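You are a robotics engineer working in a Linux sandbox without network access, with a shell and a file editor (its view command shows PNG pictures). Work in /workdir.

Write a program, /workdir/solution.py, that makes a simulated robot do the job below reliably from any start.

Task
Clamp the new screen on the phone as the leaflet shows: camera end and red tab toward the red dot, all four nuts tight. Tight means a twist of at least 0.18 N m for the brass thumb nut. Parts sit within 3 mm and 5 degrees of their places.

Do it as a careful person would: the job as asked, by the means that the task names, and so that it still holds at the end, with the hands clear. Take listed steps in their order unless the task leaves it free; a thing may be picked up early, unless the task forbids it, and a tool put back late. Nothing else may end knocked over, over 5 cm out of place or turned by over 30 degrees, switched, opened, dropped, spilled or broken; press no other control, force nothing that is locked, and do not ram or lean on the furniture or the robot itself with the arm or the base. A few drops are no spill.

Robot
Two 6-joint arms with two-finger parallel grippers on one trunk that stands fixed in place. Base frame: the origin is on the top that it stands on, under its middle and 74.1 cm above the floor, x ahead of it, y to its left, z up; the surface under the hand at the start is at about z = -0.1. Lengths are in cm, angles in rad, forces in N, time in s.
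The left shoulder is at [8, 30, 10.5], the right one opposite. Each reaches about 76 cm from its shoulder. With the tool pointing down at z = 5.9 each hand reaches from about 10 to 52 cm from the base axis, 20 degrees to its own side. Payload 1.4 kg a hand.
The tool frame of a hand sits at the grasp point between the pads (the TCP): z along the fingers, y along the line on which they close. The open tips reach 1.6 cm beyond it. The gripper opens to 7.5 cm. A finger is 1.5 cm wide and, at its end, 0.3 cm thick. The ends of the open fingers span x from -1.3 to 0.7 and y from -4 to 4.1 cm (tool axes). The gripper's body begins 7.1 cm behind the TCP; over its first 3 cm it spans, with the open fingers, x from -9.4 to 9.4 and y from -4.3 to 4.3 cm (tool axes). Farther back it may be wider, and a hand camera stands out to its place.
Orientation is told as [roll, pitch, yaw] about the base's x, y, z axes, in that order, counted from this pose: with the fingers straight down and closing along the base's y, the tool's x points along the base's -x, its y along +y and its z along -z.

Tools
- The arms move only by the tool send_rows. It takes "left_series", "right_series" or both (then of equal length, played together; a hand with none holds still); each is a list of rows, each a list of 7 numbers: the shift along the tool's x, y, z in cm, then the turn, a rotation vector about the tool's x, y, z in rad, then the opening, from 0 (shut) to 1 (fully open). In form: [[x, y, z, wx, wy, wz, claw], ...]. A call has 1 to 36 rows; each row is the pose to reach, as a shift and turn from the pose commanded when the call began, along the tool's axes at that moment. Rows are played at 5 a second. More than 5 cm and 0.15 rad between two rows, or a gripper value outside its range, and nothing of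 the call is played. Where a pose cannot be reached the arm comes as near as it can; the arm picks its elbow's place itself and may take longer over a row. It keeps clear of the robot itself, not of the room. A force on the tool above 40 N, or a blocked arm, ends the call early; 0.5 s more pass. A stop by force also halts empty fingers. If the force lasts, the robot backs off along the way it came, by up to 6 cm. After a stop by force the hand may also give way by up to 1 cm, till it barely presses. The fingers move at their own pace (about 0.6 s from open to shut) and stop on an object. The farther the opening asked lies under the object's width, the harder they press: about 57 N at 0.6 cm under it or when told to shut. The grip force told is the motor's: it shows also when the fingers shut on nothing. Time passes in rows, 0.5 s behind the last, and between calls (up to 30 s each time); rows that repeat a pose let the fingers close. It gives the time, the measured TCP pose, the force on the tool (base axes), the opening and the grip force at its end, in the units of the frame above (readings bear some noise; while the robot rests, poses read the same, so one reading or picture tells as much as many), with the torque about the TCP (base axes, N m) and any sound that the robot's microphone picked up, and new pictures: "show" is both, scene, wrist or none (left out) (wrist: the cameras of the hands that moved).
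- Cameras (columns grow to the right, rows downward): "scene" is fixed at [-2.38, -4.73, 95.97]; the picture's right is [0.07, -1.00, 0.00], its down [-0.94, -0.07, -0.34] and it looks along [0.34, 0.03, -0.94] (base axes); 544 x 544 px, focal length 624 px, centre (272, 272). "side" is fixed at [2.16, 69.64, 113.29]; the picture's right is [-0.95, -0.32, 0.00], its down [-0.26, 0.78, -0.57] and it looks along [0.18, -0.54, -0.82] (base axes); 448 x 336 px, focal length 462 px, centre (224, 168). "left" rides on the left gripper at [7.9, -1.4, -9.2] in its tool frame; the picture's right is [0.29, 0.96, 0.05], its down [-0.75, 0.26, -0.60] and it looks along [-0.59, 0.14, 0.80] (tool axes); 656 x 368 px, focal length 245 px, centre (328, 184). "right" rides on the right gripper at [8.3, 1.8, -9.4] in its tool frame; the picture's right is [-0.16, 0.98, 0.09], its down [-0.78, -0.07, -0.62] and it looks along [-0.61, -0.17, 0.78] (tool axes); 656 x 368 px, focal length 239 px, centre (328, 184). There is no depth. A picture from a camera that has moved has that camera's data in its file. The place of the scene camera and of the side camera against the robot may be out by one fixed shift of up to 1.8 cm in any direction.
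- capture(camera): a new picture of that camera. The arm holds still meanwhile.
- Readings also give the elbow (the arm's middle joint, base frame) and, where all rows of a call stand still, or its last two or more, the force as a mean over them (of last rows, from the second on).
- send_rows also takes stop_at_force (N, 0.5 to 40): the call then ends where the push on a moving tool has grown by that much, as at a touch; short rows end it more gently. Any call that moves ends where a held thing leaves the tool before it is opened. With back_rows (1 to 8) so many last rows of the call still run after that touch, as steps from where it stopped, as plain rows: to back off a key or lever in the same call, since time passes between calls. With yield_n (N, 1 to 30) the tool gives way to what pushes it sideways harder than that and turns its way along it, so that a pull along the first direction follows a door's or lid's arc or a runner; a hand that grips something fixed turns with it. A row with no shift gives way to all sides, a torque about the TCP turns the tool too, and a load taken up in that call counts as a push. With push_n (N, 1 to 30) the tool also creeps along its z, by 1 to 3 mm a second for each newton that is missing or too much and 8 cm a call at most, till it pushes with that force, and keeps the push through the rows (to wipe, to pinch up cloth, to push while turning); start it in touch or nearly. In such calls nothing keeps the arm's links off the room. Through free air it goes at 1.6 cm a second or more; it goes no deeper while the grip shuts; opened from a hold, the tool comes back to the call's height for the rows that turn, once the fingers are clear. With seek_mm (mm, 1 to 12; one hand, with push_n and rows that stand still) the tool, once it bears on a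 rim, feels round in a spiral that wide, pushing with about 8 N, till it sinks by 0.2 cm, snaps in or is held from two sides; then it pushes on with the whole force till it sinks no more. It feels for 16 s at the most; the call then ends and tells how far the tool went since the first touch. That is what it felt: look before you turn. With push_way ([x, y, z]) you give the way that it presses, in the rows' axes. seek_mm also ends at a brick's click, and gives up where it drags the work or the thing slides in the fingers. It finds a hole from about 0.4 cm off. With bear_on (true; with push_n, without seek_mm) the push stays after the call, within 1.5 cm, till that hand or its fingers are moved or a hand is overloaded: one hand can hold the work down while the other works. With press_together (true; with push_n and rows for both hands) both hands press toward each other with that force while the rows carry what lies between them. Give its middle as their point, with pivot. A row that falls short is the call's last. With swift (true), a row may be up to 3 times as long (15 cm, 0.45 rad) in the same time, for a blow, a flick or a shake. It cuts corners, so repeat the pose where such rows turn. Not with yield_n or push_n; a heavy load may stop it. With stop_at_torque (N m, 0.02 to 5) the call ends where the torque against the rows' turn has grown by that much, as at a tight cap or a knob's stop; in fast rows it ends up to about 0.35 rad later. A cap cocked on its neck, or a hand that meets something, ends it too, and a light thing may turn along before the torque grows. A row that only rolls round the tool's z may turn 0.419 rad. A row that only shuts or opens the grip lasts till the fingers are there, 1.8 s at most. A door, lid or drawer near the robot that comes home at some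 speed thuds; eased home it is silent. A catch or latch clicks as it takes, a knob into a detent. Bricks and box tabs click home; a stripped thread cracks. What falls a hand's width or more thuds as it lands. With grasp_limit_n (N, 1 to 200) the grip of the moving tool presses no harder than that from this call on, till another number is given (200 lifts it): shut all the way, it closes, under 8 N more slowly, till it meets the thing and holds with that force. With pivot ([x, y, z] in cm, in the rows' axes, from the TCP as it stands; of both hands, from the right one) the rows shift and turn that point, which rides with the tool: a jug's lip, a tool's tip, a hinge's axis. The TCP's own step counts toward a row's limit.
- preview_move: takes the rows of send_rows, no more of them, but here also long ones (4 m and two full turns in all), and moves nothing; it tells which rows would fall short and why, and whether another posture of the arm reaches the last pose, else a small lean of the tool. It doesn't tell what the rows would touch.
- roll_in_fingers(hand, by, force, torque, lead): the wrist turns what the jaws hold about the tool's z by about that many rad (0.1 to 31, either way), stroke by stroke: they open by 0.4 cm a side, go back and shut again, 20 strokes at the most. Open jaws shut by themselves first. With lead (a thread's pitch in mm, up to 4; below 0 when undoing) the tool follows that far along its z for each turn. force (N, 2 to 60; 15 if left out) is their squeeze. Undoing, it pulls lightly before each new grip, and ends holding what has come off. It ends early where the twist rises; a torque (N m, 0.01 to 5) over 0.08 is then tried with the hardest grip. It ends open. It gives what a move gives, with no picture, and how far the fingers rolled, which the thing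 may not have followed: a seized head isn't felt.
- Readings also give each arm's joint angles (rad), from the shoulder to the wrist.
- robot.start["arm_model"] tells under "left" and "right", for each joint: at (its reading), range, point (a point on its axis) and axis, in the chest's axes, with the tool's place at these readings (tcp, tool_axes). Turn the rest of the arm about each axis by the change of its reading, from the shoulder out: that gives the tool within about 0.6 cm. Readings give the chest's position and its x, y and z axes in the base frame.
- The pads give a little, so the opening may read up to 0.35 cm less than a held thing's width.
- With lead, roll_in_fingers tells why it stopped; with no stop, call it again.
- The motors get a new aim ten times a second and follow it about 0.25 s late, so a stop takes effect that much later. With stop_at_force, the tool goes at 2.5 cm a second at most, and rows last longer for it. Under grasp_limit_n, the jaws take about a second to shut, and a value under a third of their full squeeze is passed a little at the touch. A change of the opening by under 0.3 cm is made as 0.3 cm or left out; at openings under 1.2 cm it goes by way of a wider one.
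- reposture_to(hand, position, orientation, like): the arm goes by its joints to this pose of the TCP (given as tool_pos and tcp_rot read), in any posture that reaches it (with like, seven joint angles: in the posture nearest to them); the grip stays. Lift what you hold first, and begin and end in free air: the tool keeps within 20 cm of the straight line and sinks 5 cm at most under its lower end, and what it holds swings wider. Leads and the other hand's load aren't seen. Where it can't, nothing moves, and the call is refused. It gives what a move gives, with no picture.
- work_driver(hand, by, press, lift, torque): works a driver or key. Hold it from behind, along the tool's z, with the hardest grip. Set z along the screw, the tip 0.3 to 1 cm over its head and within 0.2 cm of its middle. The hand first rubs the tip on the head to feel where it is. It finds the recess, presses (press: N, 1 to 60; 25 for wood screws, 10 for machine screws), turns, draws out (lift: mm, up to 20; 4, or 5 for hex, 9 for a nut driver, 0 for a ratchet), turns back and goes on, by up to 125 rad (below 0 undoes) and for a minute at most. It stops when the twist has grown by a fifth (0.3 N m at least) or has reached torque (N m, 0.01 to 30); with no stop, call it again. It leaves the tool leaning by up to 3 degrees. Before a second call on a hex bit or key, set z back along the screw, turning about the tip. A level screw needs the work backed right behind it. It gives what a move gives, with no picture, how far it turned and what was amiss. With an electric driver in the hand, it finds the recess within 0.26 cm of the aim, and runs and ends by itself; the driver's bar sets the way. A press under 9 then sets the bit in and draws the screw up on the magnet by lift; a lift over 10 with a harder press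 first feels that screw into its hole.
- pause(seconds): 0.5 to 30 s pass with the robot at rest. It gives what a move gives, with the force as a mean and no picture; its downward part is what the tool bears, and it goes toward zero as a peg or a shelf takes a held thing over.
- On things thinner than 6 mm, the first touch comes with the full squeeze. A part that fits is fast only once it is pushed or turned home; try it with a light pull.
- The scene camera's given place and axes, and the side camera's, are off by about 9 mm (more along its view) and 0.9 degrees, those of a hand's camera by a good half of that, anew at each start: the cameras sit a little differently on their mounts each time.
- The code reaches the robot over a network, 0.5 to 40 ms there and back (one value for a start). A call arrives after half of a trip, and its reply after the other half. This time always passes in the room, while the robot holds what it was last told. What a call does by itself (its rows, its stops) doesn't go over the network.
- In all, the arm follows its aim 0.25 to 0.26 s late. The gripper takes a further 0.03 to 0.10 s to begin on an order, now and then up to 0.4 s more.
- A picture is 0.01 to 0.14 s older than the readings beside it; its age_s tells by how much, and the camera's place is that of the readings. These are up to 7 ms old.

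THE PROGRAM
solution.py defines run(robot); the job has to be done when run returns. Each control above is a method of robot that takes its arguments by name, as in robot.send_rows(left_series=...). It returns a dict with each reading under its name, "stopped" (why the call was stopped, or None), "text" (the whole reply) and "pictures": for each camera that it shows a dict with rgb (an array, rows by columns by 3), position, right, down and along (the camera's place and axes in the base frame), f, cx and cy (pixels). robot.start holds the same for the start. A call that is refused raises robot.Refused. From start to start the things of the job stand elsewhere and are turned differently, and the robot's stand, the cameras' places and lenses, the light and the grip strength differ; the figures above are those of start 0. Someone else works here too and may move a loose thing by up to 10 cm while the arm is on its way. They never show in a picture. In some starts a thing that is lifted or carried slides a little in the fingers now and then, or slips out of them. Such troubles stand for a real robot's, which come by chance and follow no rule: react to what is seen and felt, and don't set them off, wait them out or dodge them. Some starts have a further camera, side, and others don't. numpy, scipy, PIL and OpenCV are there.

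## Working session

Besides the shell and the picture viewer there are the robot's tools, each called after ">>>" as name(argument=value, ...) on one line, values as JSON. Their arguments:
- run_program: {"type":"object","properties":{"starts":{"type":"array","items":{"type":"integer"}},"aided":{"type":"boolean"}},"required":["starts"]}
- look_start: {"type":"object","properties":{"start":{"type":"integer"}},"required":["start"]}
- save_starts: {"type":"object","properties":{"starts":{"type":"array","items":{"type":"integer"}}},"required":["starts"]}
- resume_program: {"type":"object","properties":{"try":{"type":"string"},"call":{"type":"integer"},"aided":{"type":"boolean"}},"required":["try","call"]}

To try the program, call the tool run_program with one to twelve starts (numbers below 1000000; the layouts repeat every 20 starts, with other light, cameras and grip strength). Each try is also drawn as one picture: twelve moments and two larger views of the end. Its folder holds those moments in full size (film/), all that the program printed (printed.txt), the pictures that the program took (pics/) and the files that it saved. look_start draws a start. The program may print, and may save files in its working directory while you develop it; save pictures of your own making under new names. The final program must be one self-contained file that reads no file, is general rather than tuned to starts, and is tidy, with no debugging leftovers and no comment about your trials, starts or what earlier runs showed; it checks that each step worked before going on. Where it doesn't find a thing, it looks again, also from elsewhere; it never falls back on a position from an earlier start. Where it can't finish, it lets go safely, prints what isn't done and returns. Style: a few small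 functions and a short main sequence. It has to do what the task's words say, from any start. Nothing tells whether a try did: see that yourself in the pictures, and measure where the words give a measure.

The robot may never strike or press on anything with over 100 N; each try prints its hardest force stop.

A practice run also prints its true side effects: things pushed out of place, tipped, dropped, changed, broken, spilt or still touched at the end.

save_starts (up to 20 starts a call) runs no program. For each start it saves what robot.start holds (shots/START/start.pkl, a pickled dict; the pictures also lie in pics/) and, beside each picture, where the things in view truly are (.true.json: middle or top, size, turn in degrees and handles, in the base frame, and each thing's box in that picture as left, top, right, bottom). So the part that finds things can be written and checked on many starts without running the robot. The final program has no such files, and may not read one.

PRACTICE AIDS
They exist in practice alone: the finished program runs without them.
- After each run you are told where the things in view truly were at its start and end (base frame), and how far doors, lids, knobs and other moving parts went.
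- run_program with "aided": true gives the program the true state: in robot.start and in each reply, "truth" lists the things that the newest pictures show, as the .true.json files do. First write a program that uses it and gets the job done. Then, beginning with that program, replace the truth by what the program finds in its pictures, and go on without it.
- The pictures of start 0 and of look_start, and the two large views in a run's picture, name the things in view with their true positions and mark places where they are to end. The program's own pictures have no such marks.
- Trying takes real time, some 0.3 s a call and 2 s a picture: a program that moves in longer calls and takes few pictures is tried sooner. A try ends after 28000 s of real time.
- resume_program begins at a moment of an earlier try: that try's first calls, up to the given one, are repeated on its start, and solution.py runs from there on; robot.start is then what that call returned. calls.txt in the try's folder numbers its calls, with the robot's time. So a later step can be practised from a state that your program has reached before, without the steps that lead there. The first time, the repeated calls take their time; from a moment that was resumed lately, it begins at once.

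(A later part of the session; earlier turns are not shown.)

View /workdir/v/leaf.png

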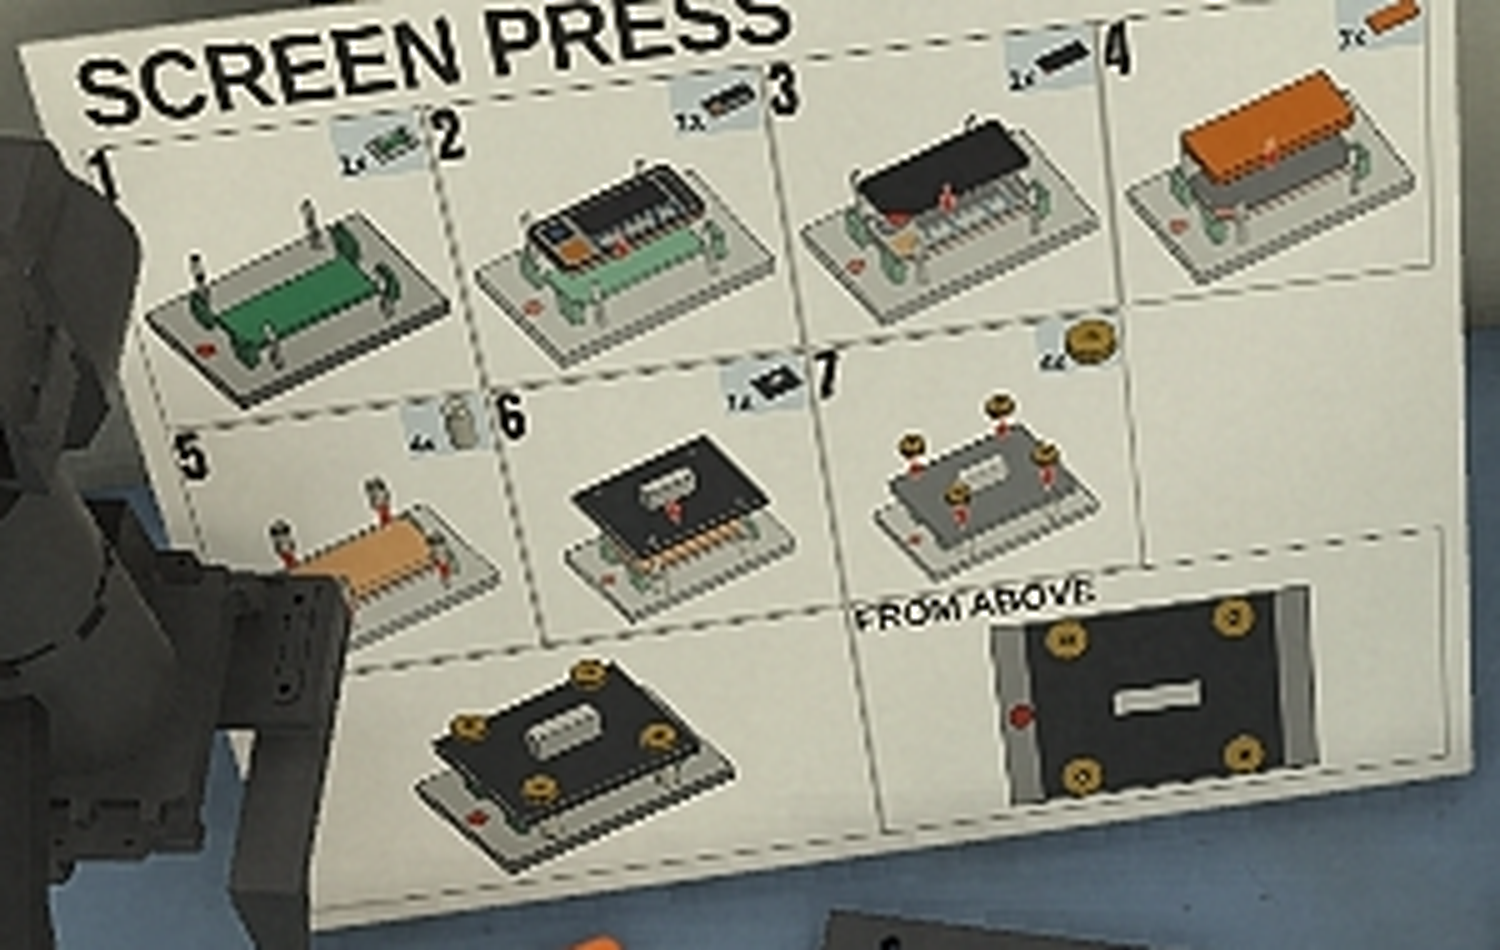

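View /workdir/v/g0.png

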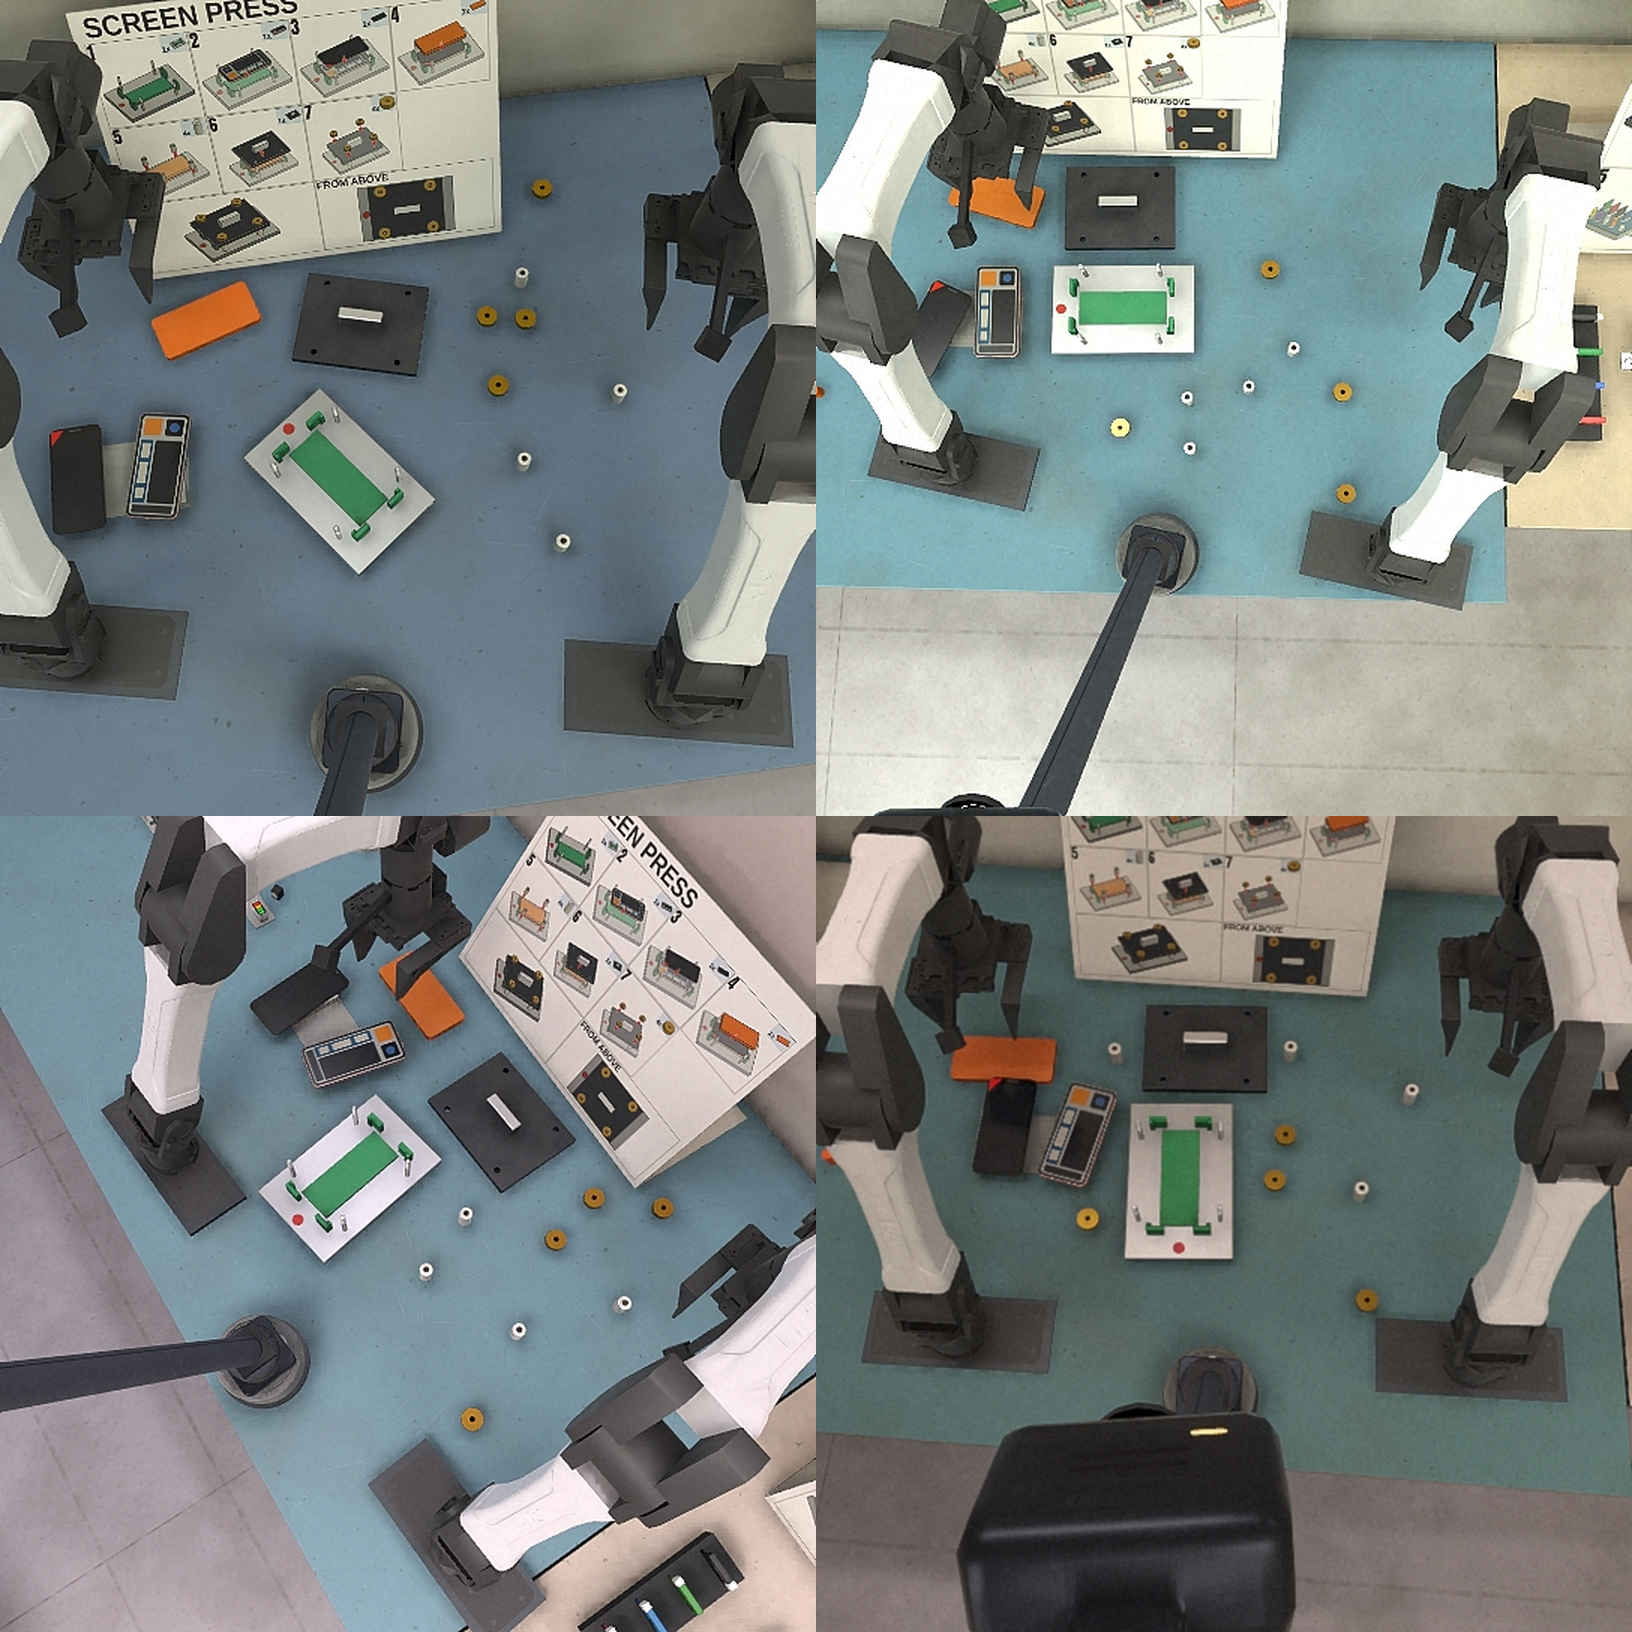

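```bash
cd /workdir; python3 -c "
import json,pickle
for s in range(20):
    d=pickle.load(open(f'shots/{s}/start.pkl','rb'))
    T=json.load(open(f'shots/{s}/pics/000_scene.true.json'))['things']
    p=d['pictures']
    print('==',s,p['scene']['position'],p['scene']['f'],p['scene']['rgb'].shape,list(p),p['left']['f'],p['right']['f'])
    sl=[];nu=[]
    for t in T:
        if 'sleeve' in t['name']: sl.append(t['centre'][:2]); ss=t['size'];tl=t['tilt']
        elif 'thumb' in t['name']: nu.append(t['centre'][:2]); ns=t['size']
        else: print('  ',t['name'][-12:],t['centre'],t['size'],t['yaw'],t['tilt'] or '',t['foot_top_z'] if 'base' in t['name'] or 'phone' in t['name'] else '')
    print('   S',sl,ss);print('   N',nu,ns)
"
```

```text
== 0 [-2.38 -4.73 95.97] 624.0 (544, 544, 3) ['scene', 'right', 'left', 'side'] 245.3 239.0
   press base [24.8, 5.1, 2.5] [17.6, 11.1, 5.3] -131.0  [-0.1, 5.2]
   enless phone [24.7, 23.9, 1.7] [11.5, 5.5, 0.6] -179.0  [1.4, 2.0]
   abbed screen [22.8, 32.3, 1.5] [11.5, 5.5, 0.2] -166.0  
   ge press pad [42.3, 21.8, 0.3] [11.4, 5.4, 0.9] -59.0  
   press plate [43.1, 4.3, 1.3] [13.9, 10.8, 3.0] -94.0  
   ress leaflet [60.7, 11.3, 12.9] [41.2, 18.9, 26.0] -77.0  
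   lamp lens [35.3, 64.7, 0.4] [7.3, 3.8, 1.0] -79.0  
   S [[19.5, -18.3], [36.3, -24.1], [27.9, -14.1], [49.7, -13.3]] [1.4, 1.4, 2.4]
   N [[36.5, -11.2], [44.7, -13.9], [61.8, -15.3], [44.7, -9.6]] [2.3, 2.3, 1.2]
== 1 [  7.46  -6.61 102.76] 511.8 (544, 544, 3) ['scene', 'right', 'left', 'side'] 268.2 289.4
   press base [31.4, 12.2, 2.4] [19.6, 12.4, 5.9] -77.0  [-0.6, 5.4]
   enless phone [27.2, 28.8, 1.3] [12.8, 6.1, 0.7] -167.0  [0.9, 1.7]
   abbed screen [22.9, 37.0, 1.1] [12.8, 6.1, 0.3] 167.0  
   ge press pad [43.4, 33.6, -0.1] [12.7, 6.0, 1.0] -95.0  
   press plate [45.6, 16.2, 1.1] [15.4, 11.9, 3.3] 103.0  
   ress leaflet [62.7, 17.6, 12.1] [40.0, 18.3, 25.3] -79.0  
   green button [28.9, 49.4, -0.1] [1.3, 1.3, 0.9] -113.0  
   charge gauge [23.1, 53.3, 0.8] [2.5, 1.4, 1.5] -79.0  
   S [[24.4, -7.0], [14.6, -1.1], [30.9, -11.8], [21.2, 0.8]] [1.5, 1.5, 2.7]
   N [[13.3, -22.8], [15.3, 8.8], [26.6, -19.6], [41.3, -6.4]] [2.6, 2.6, 1.3]
== 2 [  4.35 -19.41  95.68] 515.1 (544, 544, 3) ['scene', 'right', 'left', 'side'] 284.9 283.4
   press base [22.5, 12.9, 2.3] [20.6, 13.0, 6.2] 6.0  [-0.8, 5.4]
   enless phone [33.2, 26.7, 1.0] [13.4, 6.4, 0.8] 163.0  [0.7, 1.4]
   abbed screen [32.8, 39.0, 0.8] [13.4, 6.4, 0.3] -178.0  
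   ge press pad [46.8, 29.2, -0.3] [13.3, 6.3, 1.1] -94.0  
   press plate [43.4, 7.3, 0.9] [16.2, 12.6, 3.5] -92.0  
   corner guard [30.7, 51.7, 0.2] [1.6, 1.6, 2.0] -89.0  
   charge gauge [36.3, 54.1, 0.5] [2.5, 1.3, 1.5] -95.0  
   torch block [40.4, 55.8, -0.1] [1.4, 1.3, 1.5] -162.0  
   S [[30.8, -0.5], [26.7, -15.9], [39.1, -21.2], [22.3, -3.2]] [1.6, 1.6, 2.8]
   N [[15.8, -20.6], [38.2, -9.8], [45.8, -8.6], [52.0, -15.0]] [2.7, 2.7, 1.4]
== 3 [-9.19 -1.97 94.96] 543.7 (544, 544, 3) ['scene', 'right', 'left', 'side'] 244.1 283.4
   press base [26.0, 5.3, 2.8] [20.5, 12.9, 6.2] 3.0  [-0.3, 5.9]
   enless phone [31.1, 18.4, 1.6] [13.4, 6.4, 0.8] 167.0  [1.2, 2.0]
   abbed screen [31.8, 27.7, 1.4] [13.4, 6.4, 0.3] 178.0  
   ge press pad [41.6, 29.5, 0.3] [13.3, 6.2, 1.1] -89.0  
   press plate [44.8, 3.3, 1.4] [16.2, 12.5, 3.4] -88.0  
   green button [37.0, 45.4, 0.2] [1.3, 1.3, 0.9] -40.0  
   torch block [44.3, 45.2, 0.5] [1.5, 1.4, 1.5] 149.0  
   charge gauge [32.1, 45.9, 1.1] [2.5, 1.4, 1.5] -91.0  
   S [[44.4, -7.7], [42.9, 14.9], [25.5, -16.9], [39.0, -23.2]] [1.6, 1.6, 2.8]
   N [[12.0, -17.7], [20.2, 16.1], [32.7, -7.5], [26.5, -6.4]] [2.7, 2.7, 1.4]
== 4 [ -8.74  -1.41 131.26] 747.3 (544, 544, 3) ['scene', 'right', 'left', 'side'] 241.4 277.2
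   press base [18.8, 11.7, 1.9] [17.7, 11.2, 5.4] 155.0  [-0.8, 4.6]
   enless phone [26.7, 25.3, 1.0] [11.5, 5.5, 0.7] 172.0  [0.7, 1.4]
   abbed screen [27.3, 34.0, 0.8] [11.5, 5.5, 0.2] 164.0  
   ge press pad [36.6, 28.0, -0.3] [11.5, 5.4, 0.9] -92.0  
   press plate [40.6, 6.9, 0.7] [14.0, 10.8, 3.0] -93.0  
   green button [35.7, 45.5, -0.3] [1.4, 1.4, 1.0] -91.0  
   torch block [36.4, 50.6, 0.0] [1.5, 1.4, 1.6] 144.0  
   corner guard [24.1, 47.4, 0.2] [1.6, 1.6, 2.1] -92.0  
   S [[32.8, -0.5], [15.4, -8.2], [28.5, -9.2], [22.3, -10.5]] [1.4, 1.4, 2.4]
   N [[30.2, -16.6], [38.5, -5.9], [27.2, -4.9], [33.8, -11.7]] [2.3, 2.3, 1.2]
== 5 [ 2.62 -7.96 94.09] 577.8 (544, 544, 3) ['scene', 'right', 'left', 'side'] 244.9 244.7
   press base [24.9, 3.8, 2.2] [19.1, 12.0, 5.8] 16.0  [-0.6, 5.1]
   enless phone [24.4, 22.9, 1.2] [12.4, 5.9, 0.7] -178.0  [0.9, 1.6]
   abbed screen [20.0, 30.7, 1.0] [12.4, 5.9, 0.3] -163.0  
   ge press pad [35.2, 30.2, -0.1] [12.3, 5.8, 1.0] -67.0  
   press plate [42.8, 6.2, 1.0] [15.0, 11.6, 3.2] -78.0  
   ress leaflet [59.0, 12.8, 11.7] [39.0, 17.9, 24.7] -79.0  
   charge gauge [20.2, 46.8, 0.7] [2.6, 1.4, 1.6] -78.0  
   lamp lens [38.1, 56.4, -0.1] [7.5, 3.9, 1.1] -123.0  
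   S [[25.7, -28.3], [40.4, 17.7], [39.6, -15.4], [48.3, -18.2]] [1.5, 1.5, 2.6]
   N [[40.5, -22.7], [19.7, -11.9], [12.2, -4.1], [31.0, -4.6]] [2.5, 2.5, 1.3]
== 6 [-1.07  7.13 95.32] 587.6 (544, 544, 3) ['scene', 'right', 'left', 'side'] 291.1 260.1
   press base [28.2, 2.4, 2.4] [20.3, 12.8, 6.1] -107.0  [-0.6, 5.5]
   enless phone [51.3, 25.6, -0.3] [13.2, 6.3, 0.7] -101.0  [-0.6, 0.1]
   abbed screen [33.4, 30.3, 1.0] [13.2, 6.3, 0.3] 171.0  
   ge press pad [32.2, 21.3, 1.4] [13.1, 6.2, 1.1] 179.0  
   press plate [44.2, 2.1, 1.1] [16.0, 12.4, 3.4] -103.0  
   green button [47.2, 39.6, -0.2] [1.3, 1.3, 1.0] -80.0  
   charge gauge [39.3, 44.7, 0.7] [2.6, 1.4, 1.6] -103.0  
   torch block [47.7, 45.0, 0.2] [1.5, 1.4, 1.7] -157.0  
   S [[10.3, -13.0], [55.3, -25.1], [23.9, -18.7], [26.0, -11.7]] [1.6, 1.6, 2.8]
   N [[21.1, -16.1], [11.9, 8.1], [15.2, -0.6], [27.5, -23.1]] [2.7, 2.7, 1.4]
== 7 [ 13.67 -19.28  92.76] 559.3 (544, 544, 3) ['scene', 'right', 'left', 'side'] 293.7 275.8
   press base [29.5, -9.8, 2.4] [19.5, 12.3, 5.9] 162.0  [-0.6, 5.3]
   enless phone [35.2, 19.0, 1.3] [12.7, 6.1, 0.7] 157.0  [0.9, 1.7]
   abbed screen [32.3, 30.0, 1.1] [12.7, 6.1, 0.3] 179.0  
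   ge press pad [48.2, 26.5, -0.1] [12.6, 6.0, 1.0] -101.0  
   press plate [45.9, 2.5, 1.1] [15.4, 11.9, 3.3] -100.0  
   charge gauge [36.9, 46.0, 0.8] [2.6, 1.4, 1.6] -95.0  
   corner guard [32.5, 44.9, 0.5] [1.6, 1.6, 2.1] -120.0  
   green button [49.6, 44.1, -0.1] [1.4, 1.4, 1.0] -100.0  
   S [[23.8, -23.1], [30.8, 3.5], [21.6, 14.8], [52.3, 13.6]] [1.5, 1.5, 2.7]
   N [[41.9, -16.6], [18.9, -25.8], [37.8, -28.6], [39.3, -21.6]] [2.6, 2.6, 1.3]
== 8 [-2.23  7.59 97.95] 667.4 (544, 544, 3) ['scene', 'right', 'left', 'side'] 282.3 232.1
   press base [30.7, -4.3, 2.6] [18.2, 11.5, 5.5] 94.0  [-0.2, 5.3]
   enless phone [27.1, 13.4, 1.6] [11.9, 5.6, 0.7] -179.0  [1.3, 2.0]
   abbed screen [28.3, 23.0, 1.4] [11.9, 5.6, 0.2] -164.0  
   ge press pad [42.7, 19.4, 0.3] [11.8, 5.6, 1.0] -85.0  
   press plate [43.7, 3.0, 1.3] [14.4, 11.1, 3.1] -85.0  
   green button [37.2, 33.7, 0.3] [1.4, 1.4, 1.0] -33.0  
   torch block [37.7, 39.2, 0.6] [1.5, 1.4, 1.7] -152.0  
   charge gauge [26.2, 37.7, 1.2] [2.6, 1.4, 1.5] -84.0  
   S [[30.7, -28.7], [10.6, 1.1], [18.6, -13.8], [29.9, -18.9]] [1.4, 1.4, 2.5]
   N [[48.2, -25.2], [13.0, -37.0], [33.0, -39.1], [31.8, -23.1]] [2.4, 2.4, 1.2]
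== 9 [  1.83 -22.01 100.  ] 629.5 (544, 544, 3) ['scene', 'right', 'left', 'side'] 263.7 276.2
   press base [26.0, 14.0, 2.8] [20.3, 12.8, 6.1] -78.0  [-0.2, 5.9]
   enless phone [22.3, 32.7, 1.6] [13.2, 6.3, 0.7] -161.0  [1.3, 2.0]
   abbed screen [18.7, 42.5, 1.4] [13.2, 6.3, 0.3] -175.0  
   ge press pad [33.4, 43.1, 0.3] [13.1, 6.2, 1.1] -90.0  
   press plate [40.4, 18.9, 1.5] [16.0, 12.4, 3.4] -78.0  
   ress leaflet [57.2, 22.5, 13.0] [41.9, 19.2, 26.4] -78.0  
   green button [22.1, 59.8, 0.3] [1.4, 1.4, 1.0] -31.0  
   charge gauge [17.1, 57.7, 1.1] [2.5, 1.3, 1.5] -78.0  
   S [[14.3, -9.5], [43.5, 3.3], [32.4, -14.5], [14.5, 0.7]] [1.6, 1.6, 2.8]
   N [[11.0, 16.0], [10.2, -14.3], [35.6, -0.8], [28.3, -10.9]] [2.7, 2.7, 1.4]
== 10 [  7.08  10.59 102.12] 613.3 (544, 544, 3) ['scene', 'right', 'left', 'side'] 286.2 280.2
   press base [25.0, -4.6, 3.0] [20.1, 12.7, 6.1] -104.0  [0.0, 6.1]
   enless phone [29.4, 11.2, 1.8] [13.1, 6.2, 0.7] 164.0  [1.5, 2.2]
   abbed screen [29.9, 21.7, 1.6] [13.1, 6.2, 0.3] 171.0  
   ge press pad [40.4, 14.9, 0.5] [13.0, 6.1, 1.1] -98.0  
   press plate [39.2, -11.8, 1.7] [15.9, 12.3, 3.4] -104.0  
   charge gauge [35.1, 36.7, 1.4] [2.6, 1.4, 1.6] -102.0  
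   green button [48.7, 34.6, 0.4] [1.3, 1.3, 0.9] -73.0  
   corner guard [29.6, 34.4, 1.0] [1.5, 1.5, 2.0] -141.0  
   S [[15.4, -32.7], [36.9, -33.6], [28.2, -24.9], [13.7, -0.3]] [1.6, 1.6, 2.7]
   N [[2.9, -15.9], [7.2, -9.1], [18.7, -36.6], [38.1, 2.4]] [2.6, 2.6, 1.4]
== 11 [  3.26   1.93 101.25] 682.4 (544, 544, 3) ['scene', 'right', 'left', 'side'] 275.9 243.7
   press base [23.0, -10.5, 2.2] [20.1, 12.7, 6.1] -12.0  [-0.9, 5.2]
   enless phone [30.4, 11.1, 1.0] [13.1, 6.2, 0.7] 167.0  [0.6, 1.4]
   abbed screen [32.5, 18.7, 0.8] [13.1, 6.2, 0.3] 173.0  
   ge press pad [48.0, 14.4, -0.3] [13.0, 6.1, 1.1] -95.0  
   press plate [44.3, -5.9, 0.8] [15.9, 12.3, 3.4] 84.0  
   charge gauge [34.8, 34.8, 0.6] [2.8, 1.5, 1.7] -96.0  
   green button [48.2, 32.1, -0.4] [1.4, 1.4, 1.0] -98.0  
   red fuse [35.4, 40.7, 0.6] [2.1, 0.6, 1.8] -96.0  
   S [[39.4, -19.7], [3.7, -15.4], [36.2, -26.9], [16.7, 4.9]] [1.6, 1.6, 2.7]
   N [[36.4, -22.8], [30.1, -26.3], [31.2, -37.2], [24.6, -27.7]] [2.6, 2.6, 1.4]
== 12 [ -5.49  -1.9  102.02] 575.8 (544, 544, 3) ['scene', 'right', 'left', 'side'] 265.5 244.5
   press base [22.1, -10.2, 2.6] [19.0, 12.0, 5.8] -75.0  [-0.3, 5.5]
   enless phone [28.7, 21.4, 1.6] [12.4, 5.9, 0.7] 170.0  [1.2, 1.9]
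   abbed screen [28.7, 30.8, 1.3] [12.4, 5.9, 0.3] 173.0  
   ge press pad [45.2, 26.5, 0.2] [12.3, 5.8, 1.0] -110.0  
   press plate [43.0, 4.3, 1.3] [15.0, 11.6, 3.2] -90.0  
   green button [37.1, 41.1, 0.2] [1.3, 1.3, 0.9] -102.0  
   charge gauge [29.7, 45.9, 1.1] [2.6, 1.4, 1.6] -89.0  
   torch block [40.2, 51.0, 0.5] [1.6, 1.5, 1.6] -137.0  
   S [[8.9, -17.1], [31.4, -6.5], [30.8, 13.0], [36.2, 14.5]] [1.5, 1.5, 2.6]
   N [[13.0, -23.3], [45.1, -30.0], [17.4, -27.8], [33.0, -23.8]] [2.5, 2.5, 1.3]
== 13 [-14.3    8.11  93.37] 713.9 (544, 544, 3) ['scene', 'right', 'left', 'side'] 232.6 282.2
   press base [19.8, -4.0, 2.0] [17.9, 11.3, 5.4] -174.0  [-0.7, 4.7]
   enless phone [19.0, 22.7, 1.1] [11.7, 5.6, 0.7] -162.0  [0.8, 1.4]
   abbed screen [20.9, 31.5, 0.9] [11.7, 5.6, 0.2] -173.0  
   ge press pad [31.1, 26.5, -0.3] [11.6, 5.5, 0.9] -91.0  
   press plate [37.2, 9.6, 0.8] [14.1, 10.9, 3.0] -87.0  
   green button [32.4, 52.8, -0.3] [1.3, 1.3, 0.9] -32.0  
   ress leaflet [54.8, 5.4, 11.8] [39.9, 18.3, 25.2] -86.0  
   lamp lens [39.7, 61.5, -0.2] [7.1, 3.7, 1.0] -85.0  
   S [[33.8, -22.6], [40.2, -16.7], [20.5, -26.1], [40.0, -10.9]] [1.4, 1.4, 2.4]
   N [[11.5, -19.3], [24.1, -20.3], [32.9, -12.3], [16.6, -25.5]] [2.4, 2.4, 1.2]
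== 14 [ 4.52  0.33 95.89] 593.4 (544, 544, 3) ['scene', 'right', 'left', 'side'] 233.6 265.7
   press base [22.4, -0.8, 2.1] [18.3, 11.6, 5.6] 12.0  [-0.7, 4.8]
   enless phone [31.5, 23.1, 1.1] [12.0, 5.7, 0.7] -166.0  [0.8, 1.5]
   abbed screen [26.8, 33.9, 0.9] [12.0, 5.7, 0.2] -179.0  
   ge press pad [47.1, 25.8, -0.2] [11.9, 5.6, 1.0] -91.0  
   press plate [47.4, 3.6, 0.8] [14.5, 11.2, 3.1] -177.0  
   green button [35.6, 45.7, -0.2] [1.3, 1.3, 1.0] -92.0  
   torch block [34.7, 53.3, 0.1] [1.5, 1.4, 1.6] 133.0  
   lamp lens [45.9, 55.7, -0.2] [7.2, 3.8, 1.0] -123.0  
   S [[46.4, -8.9], [52.1, -10.8], [22.5, -11.1], [38.9, -20.5]] [1.4, 1.4, 2.5]
   N [[23.8, -21.7], [31.7, 8.9], [29.0, -16.1], [35.7, -13.2]] [2.4, 2.4, 1.3]
== 15 [  6.48  -1.45 100.44] 422.1 (544, 544, 3) ['scene', 'right', 'left', 'side'] 255.9 240.2
   press base [19.7, -0.9, 2.1] [18.0, 11.4, 5.5] 92.0  [-0.7, 4.8]
   enless phone [21.6, 19.1, 1.2] [11.7, 5.6, 0.7] 179.0  [0.8, 1.5]
   abbed screen [19.7, 30.5, 1.0] [11.7, 5.6, 0.2] -158.0  
   ge press pad [36.6, 28.1, -0.2] [11.6, 5.5, 0.9] -58.0  
   press plate [37.1, -2.3, 0.8] [14.2, 11.0, 3.0] 97.0  
   green button [32.5, 47.9, -0.2] [1.4, 1.4, 1.0] -117.0  
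   ress leaflet [56.3, 7.1, 12.3] [41.1, 18.8, 25.9] -83.0  
   charge gauge [19.4, 45.4, 0.7] [2.6, 1.4, 1.5] -83.0  
   S [[6.5, -13.7], [30.5, 17.9], [10.0, -10.5], [12.5, -22.3]] [1.4, 1.4, 2.5]
   N [[4.4, 7.7], [27.5, -16.7], [40.6, -14.4], [30.2, -26.9]] [2.4, 2.4, 1.2]
== 16 [  8.32 -19.06  93.76] 663.2 (544, 544, 3) ['scene', 'right', 'left', 'side'] 280.5 247.1
   press base [27.0, 7.2, 2.1] [18.8, 11.9, 5.7] -88.0  [-0.7, 5.0]
   enless phone [27.3, 22.1, 1.1] [12.3, 5.8, 0.7] -175.0  [0.8, 1.4]
   abbed screen [25.6, 32.6, 0.9] [12.3, 5.8, 0.2] -148.0  
   ge press pad [38.0, 33.7, -0.3] [12.2, 5.7, 1.0] -96.0  
   press plate [41.8, 9.6, 0.8] [14.8, 11.5, 3.2] -90.0  
   green button [31.0, 47.3, -0.3] [1.3, 1.3, 0.9] -44.0  
   charge gauge [25.3, 47.9, 0.7] [2.7, 1.5, 1.6] -85.0  
   ress leaflet [60.7, 8.5, 12.3] [41.3, 18.9, 26.1] -85.0  
   S [[13.9, 2.3], [42.0, 23.4], [27.8, -10.1], [33.1, -8.4]] [1.5, 1.5, 2.6]
   N [[35.7, -12.9], [12.7, 15.5], [27.6, -16.5], [19.0, -20.5]] [2.5, 2.5, 1.3]
== 17 [ 5.87 10.39 97.  ] 528.3 (544, 544, 3) ['scene', 'right', 'left', 'side'] 236.7 256.2
   press base [17.2, -2.1, 2.1] [19.6, 12.4, 5.9] 14.0  [-0.9, 5.1]
   enless phone [27.9, 13.2, 1.0] [12.8, 6.1, 0.7] 179.0  [0.6, 1.3]
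   abbed screen [26.5, 23.5, 0.7] [12.8, 6.1, 0.3] -176.0  
   ge press pad [40.7, 17.3, -0.4] [12.7, 6.0, 1.0] -80.0  
   press plate [39.8, -1.1, 0.8] [15.5, 12.0, 3.3] -52.0  
   green button [35.1, 33.6, -0.4] [1.3, 1.3, 1.0] -43.0  
   charge gauge [25.5, 39.4, 0.5] [2.6, 1.4, 1.6] -83.0  
   torch block [32.0, 48.5, -0.1] [1.6, 1.5, 1.7] 161.0  
   S [[13.7, -21.7], [35.4, -15.7], [25.7, -33.5], [18.8, -19.0]] [1.5, 1.5, 2.7]
   N [[25.7, -24.2], [32.0, -20.3], [47.3, -28.9], [41.7, -24.2]] [2.6, 2.6, 1.3]
== 18 [  9.84 -13.06 100.55] 549.5 (544, 544, 3) ['scene', 'right', 'left', 'side'] 244.5 264.0
   press base [31.7, 10.4, 2.9] [19.5, 12.3, 5.9] -87.0  [0.0, 5.9]
   enless phone [29.5, 28.5, 1.8] [12.7, 6.0, 0.7] 180.0  [1.5, 2.2]
   abbed screen [26.7, 37.2, 1.6] [12.7, 6.0, 0.3] 174.0  
   ge press pad [43.9, 37.4, 0.5] [12.6, 5.9, 1.0] -47.0  
   press plate [47.1, 12.6, 1.6] [15.4, 11.9, 3.3] 92.0  
   green button [41.0, 52.0, 0.4] [1.3, 1.3, 0.9] -51.0  
   ress leaflet [64.5, 14.2, 12.5] [39.7, 18.2, 25.1] -84.0  
   lamp lens [45.0, 61.5, 0.5] [7.1, 3.7, 1.0] -88.0  
   S [[21.7, 11.2], [16.1, 22.7], [34.8, -8.7], [38.5, -19.6]] [1.5, 1.5, 2.7]
   N [[17.8, -1.1], [47.6, -16.3], [19.9, -9.7], [35.8, -13.8]] [2.6, 2.6, 1.3]
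== 19 [  0.64   1.57 100.31] 608.2 (544, 544, 3) ['scene', 'right', 'left', 'side'] 271.0 276.3
   press base [22.6, 9.9, 2.6] [19.4, 12.2, 5.9] -92.0  [-0.3, 5.6]
   enless phone [21.0, 25.5, 1.5] [12.7, 6.0, 0.7] -178.0  [1.2, 1.9]
   abbed screen [22.2, 34.7, 1.3] [12.7, 6.0, 0.3] 167.0  
   ge press pad [37.6, 26.8, 0.2] [12.6, 5.9, 1.0] -65.0  
   press plate [36.9, 8.7, 1.3] [15.3, 11.8, 3.3] -98.0  
   green button [34.4, 45.0, 0.2] [1.4, 1.4, 1.0] -77.0  
   torch block [37.3, 53.1, 0.4] [1.5, 1.4, 1.5] -165.0  
   ress leaflet [54.8, 6.8, 12.2] [39.6, 18.1, 25.0] -93.0  
   S [[23.1, -9.3], [12.3, -9.4], [10.1, 6.2], [7.3, -7.2]] [1.5, 1.5, 2.6]
   N [[29.5, -4.2], [13.8, -5.2], [20.8, -3.8], [34.5, -7.0]] [2.6, 2.6, 1.3]
```

View /workdir/v/g1.png

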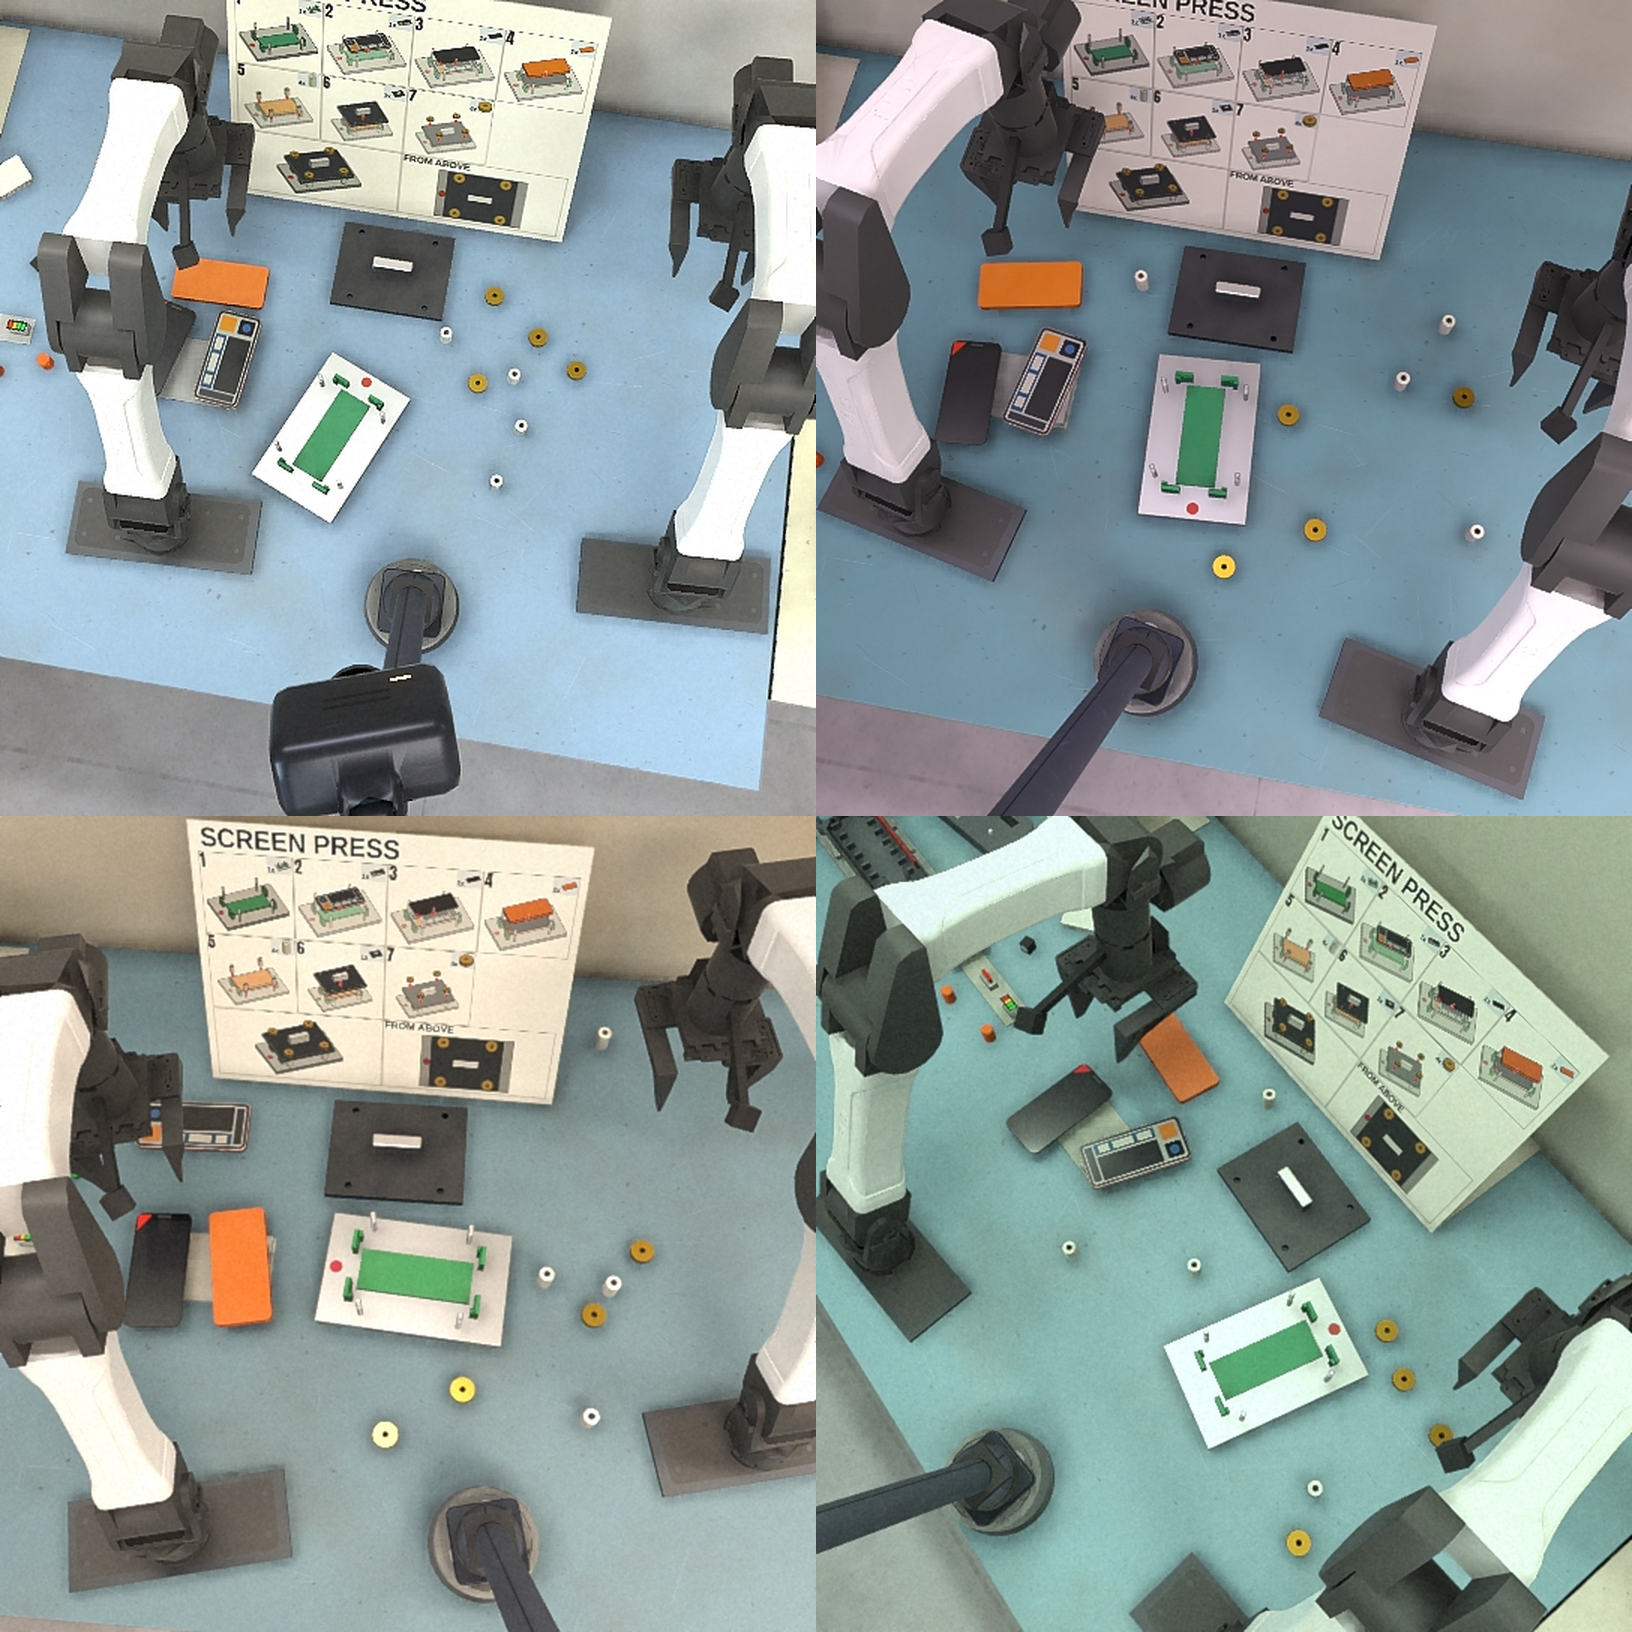

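```bash
cd /workdir; python3 -c "
from PIL import Image
im=Image.new('RGB',(544*4,544*3))
for i in range(12):
    a=Image.open(f'shots/{8+i}/pics/000_scene.png')
    im.paste(a,((i%4)*544,(i//4)*544))
im.save(f'v/g.png')
"
```

```text
(no output)
```

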